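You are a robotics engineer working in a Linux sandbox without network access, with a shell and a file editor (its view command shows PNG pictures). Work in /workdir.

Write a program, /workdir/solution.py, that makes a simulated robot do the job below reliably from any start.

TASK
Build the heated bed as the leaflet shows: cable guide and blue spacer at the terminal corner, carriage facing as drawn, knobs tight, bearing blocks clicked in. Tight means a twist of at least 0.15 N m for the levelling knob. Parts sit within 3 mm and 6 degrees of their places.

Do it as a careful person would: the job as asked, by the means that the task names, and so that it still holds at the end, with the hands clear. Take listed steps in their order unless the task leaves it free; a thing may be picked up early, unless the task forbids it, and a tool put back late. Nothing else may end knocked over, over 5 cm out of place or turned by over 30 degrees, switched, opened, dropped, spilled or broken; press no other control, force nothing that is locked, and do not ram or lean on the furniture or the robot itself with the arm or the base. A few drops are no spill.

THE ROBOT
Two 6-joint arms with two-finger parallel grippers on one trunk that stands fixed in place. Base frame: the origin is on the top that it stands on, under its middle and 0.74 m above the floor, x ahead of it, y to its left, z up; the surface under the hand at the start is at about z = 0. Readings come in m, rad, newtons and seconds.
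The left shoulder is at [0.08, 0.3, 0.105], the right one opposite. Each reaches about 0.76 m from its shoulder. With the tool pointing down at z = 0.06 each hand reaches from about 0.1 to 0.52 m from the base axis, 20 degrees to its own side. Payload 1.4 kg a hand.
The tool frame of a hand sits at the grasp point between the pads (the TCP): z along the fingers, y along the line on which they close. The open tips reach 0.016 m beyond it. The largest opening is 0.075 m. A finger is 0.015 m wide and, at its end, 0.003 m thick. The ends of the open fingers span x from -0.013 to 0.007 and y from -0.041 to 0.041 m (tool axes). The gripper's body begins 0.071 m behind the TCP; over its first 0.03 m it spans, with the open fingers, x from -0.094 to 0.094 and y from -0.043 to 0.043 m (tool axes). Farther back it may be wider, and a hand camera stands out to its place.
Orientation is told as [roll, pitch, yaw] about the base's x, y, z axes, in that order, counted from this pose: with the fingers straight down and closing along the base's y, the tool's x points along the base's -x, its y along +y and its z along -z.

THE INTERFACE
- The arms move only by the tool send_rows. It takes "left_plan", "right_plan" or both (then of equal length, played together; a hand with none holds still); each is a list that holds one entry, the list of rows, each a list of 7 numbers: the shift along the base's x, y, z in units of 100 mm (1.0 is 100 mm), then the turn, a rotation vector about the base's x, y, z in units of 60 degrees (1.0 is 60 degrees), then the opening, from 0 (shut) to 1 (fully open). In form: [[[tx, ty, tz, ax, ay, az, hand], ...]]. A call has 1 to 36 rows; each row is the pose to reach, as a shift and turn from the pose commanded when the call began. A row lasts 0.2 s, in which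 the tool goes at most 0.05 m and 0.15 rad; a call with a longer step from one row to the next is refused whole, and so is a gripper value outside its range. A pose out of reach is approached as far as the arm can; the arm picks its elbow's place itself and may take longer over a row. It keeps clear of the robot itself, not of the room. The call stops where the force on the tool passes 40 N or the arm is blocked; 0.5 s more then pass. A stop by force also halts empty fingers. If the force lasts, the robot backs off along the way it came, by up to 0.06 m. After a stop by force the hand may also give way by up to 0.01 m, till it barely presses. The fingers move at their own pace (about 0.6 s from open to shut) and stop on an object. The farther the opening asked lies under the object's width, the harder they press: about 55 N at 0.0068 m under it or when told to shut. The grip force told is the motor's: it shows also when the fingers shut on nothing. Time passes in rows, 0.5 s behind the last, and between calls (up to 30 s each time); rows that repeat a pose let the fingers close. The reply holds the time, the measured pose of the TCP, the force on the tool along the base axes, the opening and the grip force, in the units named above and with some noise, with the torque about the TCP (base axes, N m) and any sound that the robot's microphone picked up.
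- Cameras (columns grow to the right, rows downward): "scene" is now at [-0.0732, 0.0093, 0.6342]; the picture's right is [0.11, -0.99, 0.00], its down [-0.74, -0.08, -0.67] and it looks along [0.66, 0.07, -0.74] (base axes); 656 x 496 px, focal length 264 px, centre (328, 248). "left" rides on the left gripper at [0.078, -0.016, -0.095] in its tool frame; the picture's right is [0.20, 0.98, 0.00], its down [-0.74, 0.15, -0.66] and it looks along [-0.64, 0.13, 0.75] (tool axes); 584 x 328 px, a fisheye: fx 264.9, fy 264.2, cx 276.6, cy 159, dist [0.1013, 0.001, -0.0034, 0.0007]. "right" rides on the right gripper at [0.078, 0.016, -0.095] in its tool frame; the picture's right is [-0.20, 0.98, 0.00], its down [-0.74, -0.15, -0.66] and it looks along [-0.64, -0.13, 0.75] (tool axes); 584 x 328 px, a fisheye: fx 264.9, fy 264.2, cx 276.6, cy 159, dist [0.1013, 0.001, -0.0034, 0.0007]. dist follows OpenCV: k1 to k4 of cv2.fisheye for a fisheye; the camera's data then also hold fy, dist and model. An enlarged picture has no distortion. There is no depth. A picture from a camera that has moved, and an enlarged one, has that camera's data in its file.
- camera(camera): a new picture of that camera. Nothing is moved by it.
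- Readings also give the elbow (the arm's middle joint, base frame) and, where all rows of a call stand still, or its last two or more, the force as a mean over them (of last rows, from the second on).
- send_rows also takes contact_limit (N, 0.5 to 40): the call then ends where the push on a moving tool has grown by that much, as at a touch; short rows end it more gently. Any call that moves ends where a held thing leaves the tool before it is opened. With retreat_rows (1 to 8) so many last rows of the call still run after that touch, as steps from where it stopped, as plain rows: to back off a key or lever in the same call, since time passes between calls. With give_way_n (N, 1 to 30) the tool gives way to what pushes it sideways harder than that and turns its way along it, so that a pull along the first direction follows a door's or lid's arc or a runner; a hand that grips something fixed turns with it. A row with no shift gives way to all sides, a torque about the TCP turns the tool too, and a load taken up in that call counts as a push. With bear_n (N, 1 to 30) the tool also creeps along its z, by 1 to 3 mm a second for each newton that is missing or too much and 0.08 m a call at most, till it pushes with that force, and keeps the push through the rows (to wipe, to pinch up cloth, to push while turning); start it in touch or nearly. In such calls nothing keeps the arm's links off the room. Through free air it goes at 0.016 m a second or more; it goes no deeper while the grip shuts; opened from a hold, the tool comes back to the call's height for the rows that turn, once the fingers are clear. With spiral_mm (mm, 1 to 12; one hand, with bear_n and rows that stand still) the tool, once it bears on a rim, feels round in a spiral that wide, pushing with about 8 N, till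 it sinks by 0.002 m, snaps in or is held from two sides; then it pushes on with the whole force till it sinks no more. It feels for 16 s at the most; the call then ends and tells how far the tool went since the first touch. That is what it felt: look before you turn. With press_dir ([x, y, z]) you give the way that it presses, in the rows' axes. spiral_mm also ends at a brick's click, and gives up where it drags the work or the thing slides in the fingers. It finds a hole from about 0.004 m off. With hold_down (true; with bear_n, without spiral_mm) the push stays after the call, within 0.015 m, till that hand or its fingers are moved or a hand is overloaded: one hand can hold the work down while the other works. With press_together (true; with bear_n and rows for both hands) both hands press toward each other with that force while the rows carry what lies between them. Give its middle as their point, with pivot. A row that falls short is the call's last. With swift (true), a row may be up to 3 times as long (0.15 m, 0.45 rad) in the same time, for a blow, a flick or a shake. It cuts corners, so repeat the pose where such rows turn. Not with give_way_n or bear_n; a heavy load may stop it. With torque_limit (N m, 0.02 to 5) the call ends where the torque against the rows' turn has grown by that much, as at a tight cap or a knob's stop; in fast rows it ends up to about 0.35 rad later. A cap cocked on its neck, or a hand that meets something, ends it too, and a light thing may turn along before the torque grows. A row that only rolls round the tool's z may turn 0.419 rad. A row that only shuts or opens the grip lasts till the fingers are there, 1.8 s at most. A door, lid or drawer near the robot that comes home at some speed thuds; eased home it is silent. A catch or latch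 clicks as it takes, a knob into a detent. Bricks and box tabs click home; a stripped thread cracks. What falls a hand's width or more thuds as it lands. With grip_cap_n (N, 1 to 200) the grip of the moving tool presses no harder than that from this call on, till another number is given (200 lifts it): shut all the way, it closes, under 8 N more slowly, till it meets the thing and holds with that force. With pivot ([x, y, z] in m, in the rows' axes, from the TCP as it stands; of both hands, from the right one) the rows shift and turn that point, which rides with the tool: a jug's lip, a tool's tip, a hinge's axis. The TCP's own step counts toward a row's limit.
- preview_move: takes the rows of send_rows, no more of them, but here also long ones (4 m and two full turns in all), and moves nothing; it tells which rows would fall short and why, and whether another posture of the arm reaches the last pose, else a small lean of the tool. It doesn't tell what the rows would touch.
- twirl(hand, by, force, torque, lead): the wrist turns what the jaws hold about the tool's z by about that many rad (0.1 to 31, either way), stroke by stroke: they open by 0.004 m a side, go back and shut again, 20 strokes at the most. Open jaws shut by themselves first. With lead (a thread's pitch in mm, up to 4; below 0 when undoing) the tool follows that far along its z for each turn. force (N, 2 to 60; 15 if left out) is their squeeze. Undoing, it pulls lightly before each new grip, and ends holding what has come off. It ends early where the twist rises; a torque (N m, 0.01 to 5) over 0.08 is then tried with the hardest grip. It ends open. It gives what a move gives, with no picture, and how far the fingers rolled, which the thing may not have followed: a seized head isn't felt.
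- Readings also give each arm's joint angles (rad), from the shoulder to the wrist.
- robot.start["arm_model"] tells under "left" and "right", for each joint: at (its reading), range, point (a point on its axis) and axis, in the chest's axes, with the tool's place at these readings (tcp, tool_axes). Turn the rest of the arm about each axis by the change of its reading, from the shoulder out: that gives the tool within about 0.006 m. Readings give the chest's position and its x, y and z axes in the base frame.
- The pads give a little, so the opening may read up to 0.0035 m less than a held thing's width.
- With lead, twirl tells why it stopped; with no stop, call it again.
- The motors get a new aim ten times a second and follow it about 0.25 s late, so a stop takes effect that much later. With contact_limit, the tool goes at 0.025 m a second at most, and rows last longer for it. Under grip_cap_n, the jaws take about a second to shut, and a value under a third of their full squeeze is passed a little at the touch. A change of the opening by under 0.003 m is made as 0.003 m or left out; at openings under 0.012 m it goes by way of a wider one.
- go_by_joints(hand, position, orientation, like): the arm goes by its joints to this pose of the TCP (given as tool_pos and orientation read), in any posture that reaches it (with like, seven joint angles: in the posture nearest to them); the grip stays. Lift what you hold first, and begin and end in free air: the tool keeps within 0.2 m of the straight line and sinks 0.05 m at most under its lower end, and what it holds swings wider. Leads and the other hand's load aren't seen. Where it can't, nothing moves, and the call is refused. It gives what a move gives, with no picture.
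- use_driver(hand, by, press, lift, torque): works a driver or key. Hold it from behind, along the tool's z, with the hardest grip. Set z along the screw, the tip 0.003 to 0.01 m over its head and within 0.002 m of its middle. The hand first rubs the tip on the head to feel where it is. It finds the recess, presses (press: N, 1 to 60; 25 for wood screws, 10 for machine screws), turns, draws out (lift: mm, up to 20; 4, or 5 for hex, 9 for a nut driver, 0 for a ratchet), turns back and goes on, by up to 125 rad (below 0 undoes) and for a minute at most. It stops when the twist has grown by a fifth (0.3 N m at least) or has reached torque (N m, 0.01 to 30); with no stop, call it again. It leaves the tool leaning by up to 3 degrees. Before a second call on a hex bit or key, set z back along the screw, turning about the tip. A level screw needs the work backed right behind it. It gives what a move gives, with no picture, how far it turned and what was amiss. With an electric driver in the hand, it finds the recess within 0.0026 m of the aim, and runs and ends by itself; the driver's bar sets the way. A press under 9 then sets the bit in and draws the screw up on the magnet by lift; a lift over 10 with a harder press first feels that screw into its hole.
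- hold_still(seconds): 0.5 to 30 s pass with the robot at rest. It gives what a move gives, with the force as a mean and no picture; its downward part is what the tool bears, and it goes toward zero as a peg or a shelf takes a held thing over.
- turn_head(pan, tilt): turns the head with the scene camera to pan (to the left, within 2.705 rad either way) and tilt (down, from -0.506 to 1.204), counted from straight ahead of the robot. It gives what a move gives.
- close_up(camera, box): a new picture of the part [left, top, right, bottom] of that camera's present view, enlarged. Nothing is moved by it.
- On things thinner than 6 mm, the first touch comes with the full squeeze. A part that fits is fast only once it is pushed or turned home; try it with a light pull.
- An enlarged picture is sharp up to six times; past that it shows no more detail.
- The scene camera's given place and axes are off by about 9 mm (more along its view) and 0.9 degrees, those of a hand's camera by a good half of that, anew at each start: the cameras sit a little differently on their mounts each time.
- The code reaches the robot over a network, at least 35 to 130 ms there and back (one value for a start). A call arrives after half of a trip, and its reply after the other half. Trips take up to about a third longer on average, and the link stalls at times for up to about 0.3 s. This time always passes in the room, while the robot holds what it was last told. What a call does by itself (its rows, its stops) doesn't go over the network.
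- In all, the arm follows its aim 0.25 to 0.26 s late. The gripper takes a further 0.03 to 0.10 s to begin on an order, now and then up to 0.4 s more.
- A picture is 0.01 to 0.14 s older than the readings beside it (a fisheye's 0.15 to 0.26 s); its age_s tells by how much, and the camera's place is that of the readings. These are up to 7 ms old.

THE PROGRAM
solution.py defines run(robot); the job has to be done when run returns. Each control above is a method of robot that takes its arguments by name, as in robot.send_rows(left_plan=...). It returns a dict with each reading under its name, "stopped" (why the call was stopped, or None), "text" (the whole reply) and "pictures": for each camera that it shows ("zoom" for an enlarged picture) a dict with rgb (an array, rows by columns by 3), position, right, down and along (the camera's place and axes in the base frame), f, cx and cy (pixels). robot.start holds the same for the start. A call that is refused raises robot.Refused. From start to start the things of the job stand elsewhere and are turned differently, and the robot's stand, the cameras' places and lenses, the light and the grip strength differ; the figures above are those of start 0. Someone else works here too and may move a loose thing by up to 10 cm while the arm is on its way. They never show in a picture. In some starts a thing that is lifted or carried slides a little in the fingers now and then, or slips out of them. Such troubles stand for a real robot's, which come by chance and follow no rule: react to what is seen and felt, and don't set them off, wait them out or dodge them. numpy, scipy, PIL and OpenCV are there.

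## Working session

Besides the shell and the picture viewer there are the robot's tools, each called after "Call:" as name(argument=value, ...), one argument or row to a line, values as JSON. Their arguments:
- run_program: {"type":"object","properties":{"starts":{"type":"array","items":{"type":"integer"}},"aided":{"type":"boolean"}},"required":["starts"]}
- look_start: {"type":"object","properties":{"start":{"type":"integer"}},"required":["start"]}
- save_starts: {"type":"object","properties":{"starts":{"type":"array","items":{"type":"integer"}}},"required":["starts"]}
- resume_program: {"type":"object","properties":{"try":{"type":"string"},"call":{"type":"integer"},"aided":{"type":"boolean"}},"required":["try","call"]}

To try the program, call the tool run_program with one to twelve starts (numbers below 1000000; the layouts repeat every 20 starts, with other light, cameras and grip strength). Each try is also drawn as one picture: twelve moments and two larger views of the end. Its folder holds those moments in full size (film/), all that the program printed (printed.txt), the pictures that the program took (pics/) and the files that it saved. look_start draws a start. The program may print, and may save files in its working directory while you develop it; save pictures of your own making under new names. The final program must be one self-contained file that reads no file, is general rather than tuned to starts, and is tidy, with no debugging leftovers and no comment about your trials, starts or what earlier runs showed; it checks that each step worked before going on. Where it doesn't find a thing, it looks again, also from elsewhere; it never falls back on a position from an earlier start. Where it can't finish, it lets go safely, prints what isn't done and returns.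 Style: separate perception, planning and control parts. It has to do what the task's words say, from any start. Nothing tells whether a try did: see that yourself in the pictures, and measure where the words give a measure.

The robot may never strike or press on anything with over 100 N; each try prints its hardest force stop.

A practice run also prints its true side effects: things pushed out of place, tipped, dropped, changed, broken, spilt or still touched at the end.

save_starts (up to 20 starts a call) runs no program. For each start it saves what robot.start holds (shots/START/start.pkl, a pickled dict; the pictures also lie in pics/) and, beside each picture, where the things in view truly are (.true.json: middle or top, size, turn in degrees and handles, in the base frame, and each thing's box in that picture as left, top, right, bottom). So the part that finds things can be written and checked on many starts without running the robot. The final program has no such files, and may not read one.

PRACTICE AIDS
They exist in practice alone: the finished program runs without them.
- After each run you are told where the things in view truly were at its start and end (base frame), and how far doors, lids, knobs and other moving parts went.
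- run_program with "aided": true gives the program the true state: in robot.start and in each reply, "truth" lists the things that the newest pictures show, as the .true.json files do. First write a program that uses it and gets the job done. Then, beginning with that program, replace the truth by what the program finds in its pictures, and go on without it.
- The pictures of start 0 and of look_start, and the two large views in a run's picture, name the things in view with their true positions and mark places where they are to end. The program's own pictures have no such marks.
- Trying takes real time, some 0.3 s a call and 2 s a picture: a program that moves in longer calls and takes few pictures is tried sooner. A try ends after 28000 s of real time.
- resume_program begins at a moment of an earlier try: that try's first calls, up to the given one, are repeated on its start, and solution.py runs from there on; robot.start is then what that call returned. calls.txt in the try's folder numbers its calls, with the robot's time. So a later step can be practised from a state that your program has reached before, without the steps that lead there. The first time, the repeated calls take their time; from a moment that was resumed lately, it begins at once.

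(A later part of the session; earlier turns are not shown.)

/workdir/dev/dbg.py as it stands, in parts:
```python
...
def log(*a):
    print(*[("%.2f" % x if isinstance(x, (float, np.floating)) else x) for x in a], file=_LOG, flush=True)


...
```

Call:
run_program(
  starts=[607,605,610,614,627,604],
  aided=true,
)

```text
start 607: the program ran to its end; ended at 672 s after 702 calls; force stops 0; side effects: none; picture: runs/067_start607/film.png
truly, at the start (base frame, m): heated bed middle [0.296, 0.052, 0.017], turned -88.0 degrees; cable guide middle [0.276, -0.111, 0.009], turned 55.0 degrees; tall spacer middle [0.247, -0.196, 0.009], turned -38.0 degrees; tall spacer middle [0.29, -0.176, 0.009], turned -109.0 degrees; tall spacer middle [0.166, -0.202, 0.009], turned -53.0 degrees; bed carriage middle [0.416, 0.381, 0.014], turned 128.0 degrees; levelling knob middle [0.235, -0.402, 0.007], turned 72.0 degrees; levelling knob middle [0.472, -0.077, 0.007], turned 36.0 degrees; levelling knob middle [0.45, -0.235, 0.007], turned 43.0 degrees; levelling knob middle [0.364, -0.279, 0.007], turned -25.0 degrees; bearing block middle [0.473, -0.158, 0.013], turned -30.0 degrees; bearing block middle [0.456, -0.301, 0.013], turned 76.0 degrees; bearing block middle [0.608, -0.283, 0.013], turned -4.0 degrees; leaflet middle [0.628, 0.014, 0.133], turned -88.0 degrees
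truly, at the end (base frame, m): heated bed middle [0.296, 0.052, 0.017], turned -88.0 degrees; cable guide middle [0.387, 0.139, 0.013], turned -88.0 degrees; short spacer middle [0.378, 0.139, 0.015], turned 39.0 degrees; tall spacer middle [0.384, -0.03, 0.013], turned -25.0 degrees; tall spacer middle [0.208, 0.133, 0.013], turned -97.0 degrees; tall spacer middle [0.214, -0.035, 0.013], turned -6.0 degrees; bed carriage middle [0.416, 0.381, 0.014], turned 128.0 degrees; levelling knob middle [0.235, -0.402, 0.007], turned 72.0 degrees; levelling knob middle [0.472, -0.077, 0.007], turned 36.0 degrees; levelling knob middle [0.45, -0.235, 0.007], turned 43.0 degrees; levelling knob middle [0.364, -0.279, 0.007], turned -25.0 degrees; bearing block middle [0.473, -0.158, 0.013], turned -30.0 degrees; bearing block middle [0.456, -0.301, 0.013], turned 76.0 degrees; bearing block middle [0.608, -0.283, 0.013], turned -4.0 degrees; spool roller middle [0.285, -0.904, 0.02], turned 0.0 degrees
trouble: the orange spacer 3 does not go on
undone []

start 605: the program ran to its end; ended at 392 s after 408 calls; force stops 0; side effects: none; picture: runs/067_start605/film.png
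truly, at the start (base frame, m): heated bed middle [0.315, 0.146, 0.017], turned -17.0 degrees; cable guide middle [0.24, -0.089, 0.009], turned -10.0 degrees; short spacer middle [0.17, -0.185, 0.007], turned -30.0 degrees; tall spacer middle [0.224, -0.017, 0.009], turned -47.0 degrees; tall spacer middle [0.353, -0.018, 0.009], turned 55.0 degrees; tall spacer middle [0.335, -0.12, 0.009], turned 3.0 degrees; bed carriage middle [0.227, 0.484, 0.014], turned -99.0 degrees; levelling knob middle [0.366, -0.255, 0.007], turned 138.0 degrees; levelling knob middle [0.45, -0.056, 0.007], turned 132.0 degrees; levelling knob middle [0.418, -0.125, 0.007], turned -91.0 degrees; levelling knob middle [0.297, -0.178, 0.007], turned -117.0 degrees; bearing block middle [0.537, -0.07, 0.013], turned 84.0 degrees; bearing block middle [0.529, -0.188, 0.013], turned -159.0 degrees; bearing block middle [0.512, -0.135, 0.013], turned 137.0 degrees; leaflet middle [0.63, 0.197, 0.133], turned -81.0 degrees
truly, at the end (base frame, m): heated bed middle [0.315, 0.147, 0.017], turned -17.0 degrees; cable guide middle [0.261, 0.26, 0.013], turned -17.0 degrees; short spacer middle [0.257, 0.253, 0.015], turned 109.0 degrees; tall spacer middle [0.209, 0.09, 0.013], turned -34.0 degrees; tall spacer middle [0.42, 0.204, 0.013], turned 92.0 degrees; tall spacer middle [0.372, 0.041, 0.013], turned 12.0 degrees; bed carriage middle [0.227, 0.484, 0.014], turned -99.0 degrees; levelling knob middle [0.366, -0.255, 0.007], turned 138.0 degrees; levelling knob middle [0.45, -0.056, 0.007], turned 132.0 degrees; levelling knob middle [0.418, -0.125, 0.007], turned -91.0 degrees; levelling knob middle [0.297, -0.178, 0.007], turned -117.0 degrees; bearing block middle [0.537, -0.07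, 0.013], turned 84.0 degrees; bearing block middle [0.529, -0.188, 0.013], turned -159.0 degrees; bearing block middle [0.512, -0.135, 0.013], turned 137.0 degrees; spool roller middle [0.285, -0.804, 0.02], turned 0.0 degrees; roller rest middle [0.285, -0.81, 0.011], turned -90.0 degrees
undone []

start 610: the program ran to its end; ended at 563 s after 585 calls; force stops 0; side effects: none; picture: runs/067_start610/film.png
truly, at the start (base frame, m): heated bed middle [0.385, 0.072, 0.017], turned -80.0 degrees; cable guide middle [0.259, -0.091, 0.009], turned -74.0 degrees; short spacer middle [0.237, -0.237, 0.007], turned 178.0 degrees; tall spacer middle [0.277, -0.246, 0.009], turned -99.0 degrees; tall spacer middle [0.402, -0.087, 0.009], turned 15.0 degrees; tall spacer middle [0.349, -0.104, 0.009], turned -140.0 degrees; bed carriage middle [0.331, 0.381, 0.014], turned -64.0 degrees; levelling knob middle [0.216, -0.306, 0.007], turned -40.0 degrees; levelling knob middle [0.394, -0.168, 0.007], turned -8.0 degrees; levelling knob middle [0.465, -0.196, 0.007], turned 25.0 degrees; levelling knob middle [0.36, -0.312, 0.007], turned -48.0 degrees; bearing block middle [0.471, -0.117, 0.013], turned 93.0 degrees; bearing block middle [0.638, -0.231, 0.013], turned 103.0 degrees; bearing block middle [0.507, -0.289, 0.013], turned 175.0 degrees; leaflet middle [0.669, 0.04, 0.133], turned -90.0 degrees
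truly, at the end (base frame, m): heated bed middle [0.385, 0.072, 0.017], turned -80.0 degrees; cable guide middle [0.463, 0.172, 0.013], turned -80.0 degrees; tall spacer middle [0.316, -0.027, 0.013], turned -73.0 degrees; tall spacer middle [0.484, 0.003, 0.013], turned 26.0 degrees; tall spacer middle [0.287, 0.142, 0.013], turned -116.0 degrees; bed carriage middle [0.331, 0.381, 0.014], turned -64.0 degrees; levelling knob middle [0.216, -0.306, 0.007], turned -40.0 degrees; levelling knob middle [0.394, -0.168, 0.007], turned -8.0 degrees; levelling knob middle [0.465, -0.196, 0.007], turned 25.0 degrees; levelling knob middle [0.36, -0.312, 0.007], turned -48.0 degrees; bearing block middle [0.471, -0.117, 0.013], turned 93.0 degrees; bearing block middle [0.638, -0.231, 0.013], turned 103.0 degrees; bearing block middle [0.507, -0.289, 0.013], turned 175.0 degrees; filament guide middle [0.285, -0.852, 0.045], turned -90.0 degrees; spool roller middle [0.285, -0.904, 0.02], turned 0.0 degrees
trouble: the orange spacer 2 does not go on
undone []

start 614: the program ran to its end; ended at 625 s after 605 calls; force stops 0; side effects: none; picture: runs/067_start614/film.png
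truly, at the start (base frame, m): heated bed middle [0.333, 0.039, 0.017], turned -16.0 degrees; cable guide middle [0.312, -0.164, 0.009], turned 113.0 degrees; short spacer middle [0.131, -0.265, 0.007], turned -172.0 degrees; tall spacer middle [0.113, -0.088, 0.009], turned -93.0 degrees; tall spacer middle [0.415, -0.15, 0.009], turned -59.0 degrees; tall spacer middle [0.219, -0.284, 0.009], turned 22.0 degrees; bed carriage middle [0.269, 0.34, 0.014], turned 23.0 degrees; levelling knob middle [0.31, -0.349, 0.007], turned -16.0 degrees; levelling knob middle [0.513, -0.049, 0.007], turned -3.0 degrees; levelling knob middle [0.375, -0.262, 0.007], turned -95.0 degrees; levelling knob middle [0.462, -0.422, 0.007], turned 98.0 degrees; bearing block middle [0.617, -0.171, 0.013], turned -42.0 degrees; bearing block middle [0.574, -0.275, 0.013], turned 155.0 degrees; bearing block middle [0.525, -0.352, 0.013], turned -30.0 degrees; leaflet middle [0.648, 0.094, 0.133], turned -90.0 degrees
truly, at the end (base frame, m): heated bed middle [0.333, 0.039, 0.017], turned -16.0 degrees; cable guide middle [0.278, 0.152, 0.013], turned -16.0 degrees; short spacer middle [0.275, 0.145, 0.015], turned -144.0 degrees; tall spacer middle [0.438, 0.097, 0.013], turned -34.0 degrees; tall spacer middle [0.228, -0.018, 0.013], turned -30.0 degrees; tall spacer middle [0.39, -0.067, 0.013], turned 40.0 degrees; bed carriage middle [0.269, 0.34, 0.014], turned 23.0 degrees; levelling knob middle [0.31, -0.349, 0.007], turned -16.0 degrees; levelling knob middle [0.513, -0.049, 0.007], turned -3.0 degrees; levelling knob middle [0.375, -0.262, 0.007], turned -95.0 degrees; levelling knob middle [0.462, -0.422, 0.007], turned 98.0 degrees; bearing block middle [0.617, -0.171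, 0.013], turned -42.0 degrees; bearing block middle [0.574, -0.275, 0.013], turned 155.0 degrees; bearing block middle [0.525, -0.352, 0.013], turned -30.0 degrees; spool roller middle [0.285, -0.904, 0.02], turned 0.0 degrees
trouble: the blue spacer does not go on
trouble: the orange spacer is not seen where it was
undone []

start 627: the program ran to its end; ended at 526 s after 488 calls; force stops 0; side effects: none; picture: runs/067_start627/film.png
truly, at the start (base frame, m): heated bed middle [0.296, 0.052, 0.017], turned -88.0 degrees; cable guide middle [0.276, -0.111, 0.009], turned 55.0 degrees; tall spacer middle [0.247, -0.196, 0.009], turned -38.0 degrees; tall spacer middle [0.29, -0.176, 0.009], turned -109.0 degrees; tall spacer middle [0.166, -0.202, 0.009], turned -53.0 degrees; bed carriage middle [0.416, 0.381, 0.014], turned 128.0 degrees; levelling knob middle [0.235, -0.402, 0.007], turned 72.0 degrees; levelling knob middle [0.472, -0.077, 0.007], turned 36.0 degrees; levelling knob middle [0.45, -0.235, 0.007], turned 43.0 degrees; levelling knob middle [0.364, -0.279, 0.007], turned -25.0 degrees; bearing block middle [0.473, -0.158, 0.013], turned -30.0 degrees; bearing block middle [0.456, -0.301, 0.013], turned 76.0 degrees; bearing block middle [0.608, -0.283, 0.013], turned -4.0 degrees; leaflet middle [0.628, 0.014, 0.133], turned -88.0 degrees
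truly, at the end (base frame, m): heated bed middle [0.296, 0.052, 0.017], turned -88.0 degrees; cable guide middle [0.387, 0.139, 0.013], turned -89.0 degrees; short spacer middle [0.379, 0.139, 0.015], turned -20.0 degrees; tall spacer middle [0.384, -0.031, 0.013], turned -25.0 degrees; tall spacer middle [0.209, 0.135, 0.013], turned -51.0 degrees; tall spacer middle [0.214, -0.035, 0.013], turned -7.0 degrees; bed carriage middle [0.416, 0.381, 0.014], turned 128.0 degrees; levelling knob middle [0.235, -0.402, 0.007], turned 72.0 degrees; levelling knob middle [0.472, -0.077, 0.007], turned 36.0 degrees; levelling knob middle [0.45, -0.235, 0.007], turned 43.0 degrees; levelling knob middle [0.364, -0.279, 0.007], turned -25.0 degrees; bearing block middle [0.473, -0.158, 0.013], turned -30.0 degrees; bearing block middle [0.456, -0.301, 0.013], turned 76.0 degrees; bearing block middle [0.608, -0.283, 0.013], turned -4.0 degrees; filament guide middle [0.285, -0.852, 0.045], turned -90.0 degrees; spool roller middle [0.285, -0.904, 0.02], turned 0.0 degrees
undone []

start 604: the program ran to its end; ended at 396 s after 414 calls; force stops 0; side effects: none; picture: runs/067_start604/film.png
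truly, at the start (base frame, m): heated bed middle [0.287, -0.074, 0.017], turned 76.0 degrees; cable guide middle [0.275, -0.271, 0.009], turned -108.0 degrees; short spacer middle [0.326, -0.543, 0.007], turned 58.0 degrees; tall spacer middle [0.247, -0.385, 0.009], turned 117.0 degrees; tall spacer middle [0.344, -0.308, 0.009], turned -70.0 degrees; tall spacer middle [0.365, -0.346, 0.009], turned -19.0 degrees; bed carriage middle [0.375, 0.284, 0.014], turned 47.0 degrees; levelling knob middle [0.312, -0.431, 0.007], turned 25.0 degrees; levelling knob middle [0.462, -0.251, 0.007], turned -115.0 degrees; levelling knob middle [0.427, -0.322, 0.007], turned 115.0 degrees; bearing block middle [0.475, -0.166, 0.013], turned 54.0 degrees; bearing block middle [0.537, -0.237, 0.013], turned -77.0 degrees; bearing block middle [0.494, -0.346, 0.013], turned -99.0 degrees; leaflet middle [0.654, 0.013, 0.133], turned -86.0 degrees
truly, at the end (base frame, m): heated bed middle [0.287, -0.074, 0.017], turned 76.0 degrees; cable guide middle [0.176, -0.132, 0.013], turned 76.0 degrees; short spacer middle [0.184, -0.135, 0.015], turned 92.0 degrees; tall spacer middle [0.348, -0.178, 0.013], turned 165.0 degrees; tall spacer middle [0.226, 0.03, 0.013], turned -11.0 degrees; tall spacer middle [0.39, -0.013, 0.013], turned 26.0 degrees; bed carriage middle [0.375, 0.284, 0.014], turned 47.0 degrees; levelling knob middle [0.312, -0.431, 0.007], turned 25.0 degrees; levelling knob middle [0.462, -0.251, 0.007], turned -115.0 degrees; levelling knob middle [0.427, -0.322, 0.007], turned 115.0 degrees; levelling knob middle [0.56, -0.434, 0.007], turned 80.0 degrees; bearing block middle [0.475, -0.166, 0.013], turned 54.0 degrees; bearing block middle [0.537, -0.237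, 0.013], turned -77.0 degrees; bearing block middle [0.494, -0.346, 0.013], turned -99.0 degrees
undone []
```

```bash
cd /workdir; cat dev/t40.py | head -40; for r in 056 058 059 062 063 065 067; do python3 - $r <<'EOF'
import sys,glob,re,collections
r=sys.argv[1]; c=collections.defaultdict(list)
for f in glob.glob('/workdir/runs/%s_*/log.txt'%r):
    name=None;n=0
    for l in open(f):
        if l.startswith('leg '): name=re.match(r'leg (\D+?)( \d)? (left|right)',l)[1]; n=0
        elif 'STALL' in l: n+=1
        elif l.startswith('  down') or l.startswith('  pressed') or 'does not go on' in l: c[name].append(n); n=0
print(r,' | '.join('%s n%d st%.2f max%d'%(k[:6],len(v),sum(v)/len(v),max(v)) for k,v in sorted(c.items())))
EOF
done
```

```text
import sys,re,glob,collections,numpy as np
np.set_printoptions(precision=1,suppress=True,linewidth=200)
P=((0, 0), (0, 0), (-1, 0), (1, 0), (0, -1), (0, 1), (-2, 0), (2, 0))
ev=[]
for r in sys.argv[1:]:
  for d in sorted(glob.glob('runs/%s*'%r)):
    cur=None
    for l in open(d+'/log.txt'):
        m=re.match(r'leg (.*?) (left|right) (\S+) (\S+) \[.*?\] (relay)? ?\[(\S+) (\S+) \S+ \| (\S+)',l)
        if m:
            cur=dict(run=d[5:],name=m[1],hand=m[2],yaw=float(m[3]),tilt=float(m[4]),xy=(float(m[6]),float(m[7])),head=float(m[8])+float(m[3]),tries=[]);ev.append(cur);continue
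        if cur is None: continue
        if l.startswith('  centred'): cur['tries'].append([np.array(re.findall(r'-?[\d.]+',l),float)[:3],None])
        if l.startswith('  STALL'): cur['tries'][-1][1]=np.array(re.findall(r'-?[\d.]+',l),float)[:3]
ev=[e for e in ev if e['tries']]
for kind in ('guide','blue','orange','carriage','knob','block'):
    es=[e for e in ev if kind in e['name']]
    c=collections.Counter(len(e['tries']) if e['tries'][-1][1] is None else -1 for e in es)
    print(kind,len(es),sorted(c.items()))
for e in ev:
    if len(e['tries'])>=4 and 'spacer' in e['name']:
        foot=np.array([80,300 if e['hand']=='left' else -300]);v=np.array(e['xy'])-foot
        print(e['run'],e['name'],e['hand'],'tilt',e['tilt'],'reach %.0f swing %.0f head %.0f'%(np.hypot(*v),np.degrees(np.arctan2(v[1],v[0])),e['head']),len(e['tries']),'fail' if e['tries'][-1][1] is not None else P[len(e['tries'])-1] if len(e['tries'])<9 else '')
056 bearin n36 st0.14 max2 | blue s n12 st0.58 max5 | cable  n12 st0.33 max3 | carria n12 st0.00 max0 | knob n48 st0.12 max1 | orange n37 st0.70 max8
058 bearin n31 st0.10 max2 | blue s n12 st0.17 max1 | cable  n13 st0.69 max8 | carria n12 st0.08 max1 | knob n46 st0.48 max5 | orange n38 st0.68 max8
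059 bearin n32 st0.16 max2 | blue s n12 st0.42 max2 | cable  n12 st0.42 max2 | carria n12 st0.00 max0 | knob n47 st0.26 max3 | orange n36 st0.56 max7
062 bearin n37 st0.08 max2 | blue s n12 st0.58 max3 | cable  n12 st0.33 max2 | carria n12 st0.00 max0 | knob n49 st0.37 max3 | orange n39 st1.26 max8
063 bearin n35 st0.11 max2 | blue s n12 st0.83 max8 | cable  n12 st0.75 max3 | carria n11 st0.00 max0 | knob n50 st1.32 max8 | orange n33 st0.85 max6
065 bearin n37 st0.30 max8 | blue s n13 st0.92 max8 | cable  n12 st0.33 max2 | carria n12 st0.33 max4 | knob n48 st0.48 max6 | orange n36 st0.53 max6
067 blue s n7 st1.29 max8 | cable  n6 st0.50 max2 | orange n20 st1.45 max8
```

```bash
cd /workdir && for s in 607 610; do f=runs/067_start$s/log.txt; e=$(grep -n "does not go on" $f | head -1 | cut -d: -f1); b=$(head -$e $f | grep -n "^leg" | tail -1 | cut -d: -f1); sed -n "${b},${e}p" $f | grep -E "^leg|in tool|centred|STALL|threaded" | cut -c1-130; echo; done
```

```text
leg orange spacer 3 right 0 15.00 [294.0 -178.7 -0.0 | 0.0 0.0]  [207.5 133.8 4.0 | 77.1 0.0] 0.87 0.04
  in tool [2.3 -0.0 22.2 | 179.9 164.7] -> [3.1 1.2 21.8 | 179.9 164.9] [-0.87  1.22  0.18  1.49 -0.25  0.  ]
  in tool [3.1 1.2 21.8 | 179.9 164.9] -> [3.2 1.2 21.9 | 179.9 164.9] [-0.03  0.   -0.07  0.07  0.    0.  ]
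  centred [ -0.87   0.21 -35.17]
  STALL [ -0.28  -0.82 -30.03]
  in tool [3.2 1.2 21.9 | 179.9 164.9] -> [3.2 1.1 21.7 | 179.9 164.9] [-0.08 -0.06  0.16 -0.29  0.07 -0.  ]
  centred [ -1.72  -1.18 -30.45]
  STALL [ -1.27  -1.42 -29.43]
  in tool [3.2 1.1 21.7 | 179.9 164.9] -> [3.4 1.1 21.5 | 179.9 164.6] [-0.28 -0.08  0.15 -0.42  0.24 -0.  ]
  centred [ -0.47  -1.15 -32.11]
  STALL [ -1.    -1.   -29.48]
  in tool [3.4 1.1 21.5 | 179.9 164.6] -> [3.5 1.0 21.4 | 179.9 164.5] [-0.07 -0.02  0.06 -0.15  0.12  0.  ]
  centred [ -0.15   0.26 -30.77]
  STALL [ -0.43  -1.47 -30.1 ]
  in tool [3.5 1.0 21.4 | 179.9 164.5] -> [3.6 1.0 21.3 | 179.8 164.1] [-0.09 -0.01  0.05  0.07  0.42  0.  ]
  centred [ -0.71  -0.99 -34.63]
  STALL [ -0.21  -1.11 -29.83]
  in tool [3.6 1.0 21.3 | 179.8 164.1] -> [3.6 1.1 21.2 | 179.8 163.8] [-0.12  0.04  0.14 -0.06  0.26  0.  ]
  centred [  0.12  -0.37 -32.39]
  STALL [  1.63   0.05 -29.59]
  in tool [3.6 1.1 21.2 | 179.8 163.8] -> [3.7 1.0 21.1 | 179.8 163.5] [-0.11 -0.06  0.06 -0.2   0.31  0.  ]
  centred [  0.3    1.8  -30.68]
  STALL [  0.65   2.4  -30.98]
  in tool [3.7 1.0 21.1 | 179.8 163.5] -> [3.7 1.0 21.0 | 179.8 163.6] [-0.03  0.02  0.07 -0.01 -0.03 -0.  ]
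  centred [ -2.8   -7.2  -34.48]
  STALL [ -0.26  -1.56 -30.47]

leg orange spacer 2 right 0 8.00 [256.7 -258.5 0.0 | 0.0 0.0]  [299.5 -33.7 4.0 | 54.2 0.0] 0.94 0.31
  in tool [0.8 0.0 20.4 | 179.8 171.5] -> [0.8 0.8 20.2 | 179.8 171.1] [-0.04  0.75  0.23  0.43  0.39 -0.  ]
  in tool [0.8 0.8 20.2 | 179.8 171.1] -> [0.7 0.7 20.3 | 179.8 171.1] [ 0.1  -0.02 -0.04 -0.08 -0.08  0.  ]
  centred [ -0.35   0.32 -32.94]
  in tool [0.7 0.7 20.3 | 179.8 171.1] -> [1.7 0.9 17.1 | 179.6 161.1] [-1.48  0.24  2.97  0.61 10.02  0.  ]
  threaded orange spacer 2 1.60 [1.21 0.82 0.2  0.74 9.35 0.05]
  STALL [ -0.64  -1.78 -26.29]
  in tool [1.7 0.9 17.1 | 179.6 161.1] -> [1.8 1.0 17.0 | 179.6 160.9] [-0.17  0.05  0.03  0.18  0.17 -0.  ]
  centred [ -1.07   0.81 -31.38]
  STALL [ -0.47  -0.92 -28.65]
  in tool [1.8 1.0 17.0 | 179.6 160.9] -> [2.0 1.1 16.8 | 179.6 160.7] [-0.19  0.07  0.11  0.18  0.22 -0.  ]
  centred [ -0.3   -0.16 -31.87]
  STALL [ -1.13  -1.22 -29.17]
  in tool [2.0 1.1 16.8 | 179.6 160.7] -> [1.8 1.0 17.1 | 179.6 160.8] [ 0.28 -0.11 -0.15 -0.16 -0.09  0.  ]
  centred [  0.13  -0.34 -31.62]
  STALL [ -1.21  -1.45 -29.61]
  in tool [1.8 1.0 17.1 | 179.6 160.8] -> [1.9 1.0 17.0 | 179.6 160.6] [-0.18  0.04  0.04  0.17  0.15 -0.  ]
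  centred [ -0.04  -0.19 -31.01]
  STALL [ -0.81  -1.07 -30.02]
  in tool [1.9 1.0 17.0 | 179.6 160.6] -> [2.0 1.1 16.7 | 179.6 160.6] [-0.18  0.12  0.2   0.02  0.06 -0.  ]
  centred [  0.03  -0.25 -32.39]
  STALL [ -0.97  -0.87 -29.94]
  in tool [2.0 1.1 16.7 | 179.6 160.6] -> [2.0 1.0 16.8 | 179.6 160.6] [ 0.06 -0.06 -0.05 -0.12 -0.04 -0.  ]
  centred [ -0.49  -0.04 -31.57]
  STALL [ -1.26  -1.4  -29.  ]
  in tool [2.0 1.0 16.8 | 179.6 160.6] -> [2.0 1.0 16.9 | 179.6 160.5] [ 0.01 -0.03 -0.09  0.08  0.17 -0.  ]
  centred [ -0.79  -0.03 -31.47]
  STALL [ -1.09  -2.22 -30.04]
```

```bash
cd /workdir && f=runs/067_start610/log.txt; e=$(grep -n "does not go on" $f | head -1 | cut -d: -f1); b=$(head -$e $f | grep -n "^leg" | tail -1 | cut -d: -f1); sed -n "${b},${e}p" $f | grep -E "^   \.|centred|STALL" | sed -n 10,75p | sed -E 's/ w[0-9].*//; s/ t[0-9.]+ / /' | cut -c1-120; echo;  f=runs/067_start607/log.txt; e=$(grep -n "does not go on" $f | head -1 | cut -d: -f1); b=$(head -$e $f | grep -n "^leg" | tail -1 | cut -d: -f1); sed -n "${b},${e}p" $f | grep -E "^   \.|centred|STALL" | sed -n 10,52p | sed -E 's/ w[0-9].*//; s/ t[0-9.]+ / /' | cut -c1-120
```

```text
   .372 r n1 lag[-0.3 -0.4  0.   0.8 -0.6 -0.2] at[ 254.6 -253.4   19.3] y14.8 F[ 2.2  1.1 -0.1]
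   .373 r n1 lag[-0.4 -0.4 -0.8  0.9 -0.6 -0.1] at[ 254.6 -253.3   36.8] y14.8 F[-0.4  1.  -3.3]
   .374 r n8 lag[ 0.   0.7 -0.9  1.2 -0.6 -0.5] at[298.9 -33.9  80.5] y54.1 F[-5.  -5.8 -2.7]
   .375 r n2 lag[-0.2  0.6  0.1 -0.2  0.4  0.2] at[298.6 -36.2  66.6] y53.9 F[2.1 2.  2.4]
   .378 r n2 lag[ 0.2 -0.8  0.2 -0.3  0.4  0.1] at[298.4 -37.7  56.2] y53.8 F[5.5 4.8 1.7]
   .382 r n1 lag[ 0.1 -1.   0.2 -0.3  0.2 -0.3] at[298.8 -37.1  55.3] y54.1 F[3.7 3.  0.2]
   .383 r n1 lag[ 0.  -1.   0.6 -0.6 -0.6  0.4] at[299.  -36.1  56.3] y54.2 F[3.  2.7 0.3]
   .384 r n1 lag[-0.4 -0.9  0.3 -0.4 -0.6  0.2] at[297.9 -36.9  56.1] y54.1 F[ 2.   3.8 -0.3]
   .385 r n1 lag[-0.5  0.6 -0.9  0.2 -0.7  0.2] at[299.4 -35.2  55.5] y54.0 F[-4.4 -5.9 -1. ]
   .386 r n1 lag[-0.3  0.6 -0.7  0.7 -0.6 -0.4] at[299.1 -36.5  56.4] y54.0 F[-3.  -3.8 -1. ]
   .387 r n1 lag[ 0.1  0.6 -0.7  0.7  0.3  0.1] at[298.8 -36.7  56.6] y54.0 F[-1.  -3.8 -1.4]
  centred [ -0.35   0.32 -32.94]
   .388 r n1 lag[ 0.1  0.4  0.3 -0.3  0.4  0.3] at[299.2 -36.3  54.7] y54.0 F[3.5 2.7 1.3]
   .389 r n1 lag[ 0.1 -0.7  0.5 -0.5  0.2  0.1] at[299.3 -36.1  53.9] y54.0 F[3.4 3.3 0.6]
   .390 r n1 lag[ 0.1 -0.7  0.7 -0.6 -0.6  0.1] at[299.2 -35.8  53.7] y54.0 F[2.9 3.1 1.2]
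   .391 r n1 lag[ 0.1 -0.5  0.9 -0.6 -0.6  0.2] at[299.1 -35.8  53.7] y54.0 F[3.9 2.7 3.6]
   .392 r n1 lag[ 0.1  0.6  0.9 -0.5 -0.7  0.2] at[299.2 -35.7  52.8] y54.0 F[1.2 0.6 5. ]
   .393 r n1 lag[ 0.   0.7  1.1 -0.6 -0.7  0.1] at[299.2 -35.6  52.7] y54.0 F[2.3 2.8 5.2]
   .394 r n1 lag[ 0.   0.7  0.7  0.1 -0.6  0.1] at[299.  -35.1  49.6] y54.0 F[0.9 0.4 2.7]
  STALL [ -0.64  -1.78 -26.29]
   .398 r n1 lag[ 0.2 -1.  -0.2  0.1 -0.5  0.2] at[298.1 -35.4  62.4] y54.0 F[2.4 3.2 0.1]
   .399 r n2 lag[-0.4 -0.8  0.5 -0.5  0.2 -0.5] at[299.4 -35.4  59.1] y54.0 F[3.4 3.9 0. ]
   .402 r n2 lag[-0.2 -0.8  0.5 -0.5 -0.7  0.2] at[299.2 -37.9  52.8] y53.6 F[3.7 4.6 1. ]
   .403 r n1 lag[ 0.  -0.8  0.4  0.3 -0.8  0.2] at[297.1 -39.4  52. ] y53.6 F[ 5.9  3.9 -0.2]
   .404 r n1 lag[-0.1  0.5  0.2 -0.2 -0.8  0.1] at[297.1 -37.4  51.2] y53.7 F[-1.2 -1.7  1.4]
   .405 r n1 lag[-0.5  0.5 -0.3  0.5 -0.9 -0.4] at[297.6 -37.2  51.5] y53.8 F[-3.4 -2.4 -1.3]
   .406 r n1 lag[-0.2 -0.6 -0.3  0.6 -0.4  0.1] at[297.8 -37.5  51.9] y53.6 F[ 0.8  2.8 -0.8]
   .407 r n1 lag[ 0.2  0.5 -0.5  0.7  0.4  0.2] at[298.4 -38.6  51.5] y53.4 F[-0.8 -3.3 -0.7]
  centred [ -1.07   0.81 -31.38]
   .408 r n1 lag[ 0.1  0.6  0.3 -0.1  0.3  0.1] at[298.1 -37.1  49.5] y53.6 F[1.4 0.  0.8]
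   .409 r n1 lag[ 0.1  0.7  0.5 -0.4 -0.5  0.1] at[298.  -36.6  49.2] y53.7 F[-1.1 -1.7  3.3]
   .410 r n1 lag[-0.5  0.8  0.6  0.5  0.4  0. ] at[297.9 -36.7  49.1] y53.7 F[0.2 2.2 4.1]
   .411 r n1 lag[-0.5  0.9  0.8  0.5  0.5 -0.6] at[298.  -36.5  49.1] y53.7 F[-1.6  0.5  3.5]
   .412 r n1 lag[-0.6  1.   0.9  0.5  0.4 -0.7] at[297.9 -36.8  49. ] y53.7 F[-1.2  1.1  4.6]
   .413 r n1 lag[-0.5  1.1  1.   0.5  0.5 -0.6] at[297.9 -36.8  48.9] y53.7 F[-0.5  1.3  5.2]
   .414 r n1 lag[-0.5  1.2  1.1  0.6  0.5 -0.7] at[297.8 -37.   48.8] y53.7 F[-0.8  0.4  5.6]
  STALL [ -0.47  -0.92 -28.65]
   .415 r n1 lag[-0.2 -1.3 -0.5  0.1  0.4 -0.3] at[297.5 -40.   57.6] y53.6 F[ 2.5  3.3 -1.8]
   .416 r n2 lag[ 0.1 -1.   0.9 -0.7  0.4  0.2] at[300.  -36.1  57.6] y53.7 F[2.6 2.  0.5]
   .420 r n1 lag[-0.  -0.9  0.5 -0.6  0.2 -0.7] at[297.4 -38.   52.7] y53.6 F[2.4 2.6 0.3]
   .421 r n1 lag[-0.   0.4 -0.5  0.4 -0.6 -0.4] at[297.2 -38.   51.9] y54.1 F[-1.2 -2.5 -0.3]
  centred [ -0.3   -0.16 -31.87]
   .422 r n1 lag[-0.3  0.6  0.4 -0.2 -0.4  0.1] at[298.6 -36.1  51. ] y53.9 F[-3.2 -3.2  0.5]
   .423 r n1 lag[-0.   0.5  0.5  0.5  0.2  0. ] at[298.4 -36.9  49.6] y53.8 F[0.2 0.4 3.1]
   .424 r n1 lag[-0.   0.5  0.7  0.6 -0.6 -0.5] at[298.3 -36.7  49.5] y53.9 F[2.5 1.9 4.2]
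   .425 r n1 lag[-0.   0.6  0.9  0.6 -0.7 -0.6] at[298.1 -36.9  49.4] y53.9 F[0.6 1.1 3.9]
   .426 r n1 lag[-0.   0.6  1.  -0.6 -0.7 -0.6] at[298.  -37.   49.1] y53.9 F[-1.  -0.5  4.9]
   .427 r n1 lag[-0.1  0.8  1.1 -0.5 -0.7 -0.6] at[298.  -37.   49.2] y53.9 F[1.2 2.  6.7]
  STALL [ -1.13  -1.22 -29.17]
   .428 r n1 lag[-0.  -1.4 -0.4  0.2 -0.7 -0.6] at[297.6 -37.4  58. ] y53.9 F[-0.7 -0.1 -2.7]
   .429 r n2 lag[-0.1  0.3  0.1  0.1 -0.8 -0.6] at[298.7 -35.9  51.4] y53.9 F[-3.2 -3.7 -0.7]
   .433 r n1 lag[-0.5  0.5 -0.6  0.6 -0.7 -0. ] at[297.3 -37.3  50.9] y53.7 F[-2.7 -2.  -1.1]
  centred [  0.13  -0.34 -31.62]
   .434 r n1 lag[-0.3  0.6  0.6 -0.3 -0.6 -0.4] at[299.8 -35.8  50.5] y53.6 F[-0.2  1.3  2.5]
   .435 r n1 lag[ 0.1  0.6  0.6  0.7  0.4 -0.5] at[299.4 -36.1  49.5] y53.6 F[2.4 0.6 5.5]
   .436 r n1 lag[ 0.1  0.5  0.9  0.7  0.5 -0.5] at[299.8 -35.7  49.4] y53.6 F[ 0.9 -1.1  2.9]
   .437 r n1 lag[ 0.1 -0.2  0.7  1.2  0.3 -0.5] at[298.8 -36.4  50. ] y53.7 F[3.3 3.5 3.4]
   .438 r n1 lag[ 0.1  0.8 -0.5  1.6 -0.7 -0.5] at[298.8 -36.3  49.4] y53.7 F[-0.7 -3.1 -0.2]
   .439 r n1 lag[ 0.1  0.9 -0.3  1.6 -0.6 -0.4] at[299.1 -35.8  49.5] y53.7 F[-2.6 -3.7 -1.2]
   .440 r n1 lag[ 0.1  1.   0.5  1.8 -0.7 -0.4] at[299.  -35.9  49.4] y53.7 F[ 0.5 -0.7  3.3]
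   .441 r n1 lag[ 0.   1.   0.7  1.9 -0.8 -0.4] at[298.9 -36.   49.3] y53.7 F[ 1.  -0.1  2.9]
   .442 r n1 lag[ 0.   1.1  0.8  2.1 -0.8 -0.4] at[298.7 -36.2  49.1] y53.7 F[-0.3 -2.   3. ]
   .443 r n1 lag[-0.   1.2  1.   2.2 -0.8 -0.4] at[298.8 -36.   49.2] y53.7 F[1.  1.  4.3]
   .444 r n1 lag[-0.4  1.3  1.   2.4 -0.7 -0.3] at[298.2 -36.5  48.9] y53.7 F[-2.1  1.2  5.3]
   .445 r n1 lag[-0.4  1.4  1.2  2.3  0.3 -0.3] at[298.5 -36.3  48.9] y53.7 F[-1.2  0.9  5.9]
  STALL [ -1.21  -1.45 -29.61]

   .271 r n10 lag[ 0.1  1.9 -2.6  1.6 -0.5 -0.5] at[204.8 128.4  82.2] y77.0 F[-3.  -9.3 -2.3]
   .272 r n2 lag[-0.4  1.4 -0.5  0.2 -0.4 -0.2] at[206.7 132.7  69.4] y77.3 F[0.  1.3 2.3]
   .276 r n2 lag[ 0.4  1.   0.1 -0.4  0.5  0.4] at[210.5 132.5  62.6] y76.7 F[ 0.8 -0.5  0.6]
   .280 r n1 lag[ 0.3 -0.6  0.2 -0.3  0.4  0.4] at[207.9 132.   57.8] y77.0 F[-0.2 -3.8 -0.8]
   .281 r n1 lag[ 0.2 -0.6  0.2 -0.1 -0.5  0.2] at[207.  133.   57.5] y77.0 F[2.6 5.5 0.8]
   .282 r n1 lag[-0.2 -0.8  0.4 -0.1 -0.3 -0.2] at[207.3 133.2  57. ] y77.3 F[-1.2 -0.4 -1.3]
   .283 r n1 lag[-0.1 -0.8  0.1  1.   0.5  0.4] at[207.3 130.3  57.3] y77.2 F[ 0.3  4.1 -0.2]
   .284 r n1 lag[ 0.3 -0.7 -1.5  0.3  0.4  0.4] at[208.2 132.4  59.7] y77.0 F[-1.4 -4.7 -3.2]
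   .285 r n1 lag[ 0.3  1.1 -1.1  0.6 -0.5  0.4] at[207.9 131.9  61.5] y77.0 F[1.5 0.6 0.8]
  centred [ -0.87   0.21 -35.17]
   .286 r n1 lag[ 0.3 -0.3  0.1 -0.5 -0.6  0.4] at[208.2 133.   61.9] y77.0 F[-0.5 -0.5 -0.4]
   .287 r n1 lag[ 0.2 -0.4  0.6 -0.7 -0.6  0.3] at[206.9 133.5  62.1] y77.1 F[1.5 1.8 0.5]
   .288 r n1 lag[-0.3 -0.5  0.1 -0.2 -0.6 -0.5] at[206.8 132.5  57.8] y77.1 F[-1.  -0.5 -0.4]
   .289 r n1 lag[-0.3 -0.6  0.4 -0.4 -0.7 -0.7] at[207.  132.8  57.6] y77.1 F[0.6 4.2 0.6]
   .290 r n1 lag[-0.3 -0.7  0.8 -0.6 -0.7 -0.6] at[207.6 133.   56.9] y77.0 F[1.  5.1 2.9]
   .291 r n1 lag[-0.3 -0.6  0.9 -0.6 -0.7 -0.5] at[207.5 132.8  56.7] y77.0 F[1.  4.8 1.6]
   .292 r n1 lag[-0.4  1.2  1.1 -0.7 -0.7 -0.5] at[207.3 132.8  56.3] y77.1 F[0.8 2.2 6.4]
  STALL [ -0.28  -0.82 -30.03]
   .293 r n1 lag[-0.3  0.6 -0.6  0.2 -0.5 -0.5] at[207.3 132.9  68.4] y77.1 F[-4.2 -9.5 -3. ]
   .294 r n2 lag[-0.3 -0.9  0.7 -0.6 -0.4  0.4] at[207.8 134.3  59.7] y77.1 F[0.8 4.1 0.1]
   .298 r n1 lag[-0.3 -1.2  0.4 -0.5 -0.4  0.5] at[206.9 131.4  55.7] y77.1 F[1.  5.9 0.6]
   .299 r n1 lag[-0.3 -1.1 -0.7 -0.1 -0.5  0.1] at[207.4 133.7  58.9] y76.7 F[-0.3 -0.6 -2.3]
   .300 r n1 lag[-0.2 -1.  -0.7  0.7 -0.4 -0.5] at[207.1 133.4  59.6] y76.8 F[1.3 5.7 0.1]
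   .301 r n1 lag[-0.2  0.7 -0.2  0.4  0.5 -0.4] at[207.4 133.2  57.8] y77.0 F[-4.  -7.5 -1.5]
   .302 r n1 lag[-0.1 -0.5  0.6 -0.4  0.7  0.3] at[208.8 134.2  56.7] y76.9 F[-1.4 -3.1 -1.4]
   .303 r n1 lag[ 0.3 -0.6  0.5  1.2  0.5  0.3] at[208.6 133.7  57.2] y76.9 F[3.5 6.3 1.9]
  centred [ -1.72  -1.18 -30.45]
   .304 r n1 lag[ 0.4 -0.7  0.8 -0.6  0.7  0.4] at[208.7 133.8  57.1] y76.9 F[2.8 5.  2.8]
   .305 r n1 lag[ 0.4 -0.6  0.9 -0.4  0.6  0.4] at[208.6 133.7  56.9] y76.9 F[2.6 5.2 3.9]
   .306 r n1 lag[0.4 1.2 1.2 0.6 0.3 0.4] at[208.2 134.1  56.5] y77.0 F[3.3 5.3 5.5]
   .307 r n1 lag[ 0.4  0.1  1.1 -0.2 -0.5  0.5] at[208.  133.6  56.8] y77.0 F[1.9 2.  3.4]
   .308 r n1 lag[ 0.4  1.4  1.   0.9 -0.8  0.5] at[208.  133.5  56.4] y77.0 F[2.2 3.9 5.1]
   .309 r n1 lag[ 0.4  1.4  1.3  0.9 -1.   0.5] at[208.1 134.   56.3] y77.0 F[1.4 1.  5.5]
   .310 r n1 lag[ 0.4  1.5  1.4  1.  -1.   0.6] at[208.1 133.8  56.1] y77.0 F[ 0.3 -0.3  5.7]
  STALL [ -1.27  -1.42 -29.43]
   .311 r n1 lag[ 0.3  1.1 -1.4  0.8 -0.5  0.4] at[207.3 131.8  62.7] y77.0 F[-2.3 -8.7 -1.9]
   .312 r n1 lag[ 0.3 -0.6 -0.1 -0.2 -0.4  0.4] at[207.8 133.8  69.1] y77.0 F[-1.8 -8.1 -3.5]
   .313 r n2 lag[ 0.2 -0.4  0.1 -0.4 -0.5  0.3] at[207.6 133.4  59.6] y77.0 F[-0.9 -3.  -0.7]
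   .317 r n1 lag[-0.2 -1.   0.6 -0.7 -0.5 -0.2] at[207.6 132.1  56.6] y77.2 F[1.4 5.5 1.3]
   .318 r n1 lag[ 0.2 -1.2  0.3 -0.6 -0.3  0.5] at[206.6 130.8  55.7] y77.3 F[-0.5 -0.2 -0.9]
   .319 r n1 lag[ 0.2 -1.1  0.2 -0.3  0.5  0.4] at[207.2 131.5  57.7] y77.1 F[4.3 9.5 1.4]
   .320 r n1 lag[ 0.3 -0.8 -0.3 -0.   0.5  0.4] at[207.1 131.1  57.8] y77.1 F[1.9 5.2 1. ]
   .321 r n1 lag[ 0.2  1.  -0.6  0.3  0.4  0.1] at[206.2 130.8  56.8] y76.8 F[0.1 0.2 1.6]
```

```bash
cd /workdir && cp -r src src_068 && python3 dev/build.py final && python3 dev/lint.py | tail -3 | cut -c1-300; grep -nE "[^.]log\(|shot\(|trace\(|checkpoint|#dbg|#fin|open\(|truth|pickle|traceback" solution.py | head -3; diff final_066.py solution.py; cp solution.py final_068.py
```

```text
2399 lines
used once: []
unknown attrs: {'SPREADS'}
long lines: []
21c21
< from itertools import product
---
> from itertools import cycle, product
1733c1733,1734
< SEARCH_VIEWS = ((10, 0.4, 25), (-30, 0.21, 0), (10, 0.21, 0), (50, 0.21, 0), (-70, 0.21, 0), (45, 0.4, 25))
---
> SEARCH_VIEWS = ((10, 0.4, 25), (-30, 0.2, 6), (10, 0.2, 6), (50, 0.2, 6), (-70, 0.2, 6), (-30, 0.38, 20),
>                 (45, 0.4, 25))
1791a1793
>         self.staggers = cycle((0, 14, -14))
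1958c1960
<         """Looks over the bench from one place after another, till all parts are found."""
---
>         """Looks over the bench from one place after another, other ones each time, till all parts are found."""
1964a1967
>         stagger = next(self.staggers)
1968c1971,1972
<             wide = self.view_from(hand, -np.sign(hand.arm.foot[1]) * swing * DEG, reach, 0.15, 0, tilt * DEG)
---
>             swing = -np.sign(hand.arm.foot[1]) * (swing + stagger) * DEG
>             wide = self.view_from(hand, swing, reach, 0.13, 0, tilt * DEG)
2339a2344,2347
>                 if not self.bench.complete():
>                     # A part may lie hidden behind an open finger.
>                     hand.grip(0)
>                     self.see_parts(hand, hand.picture())
```

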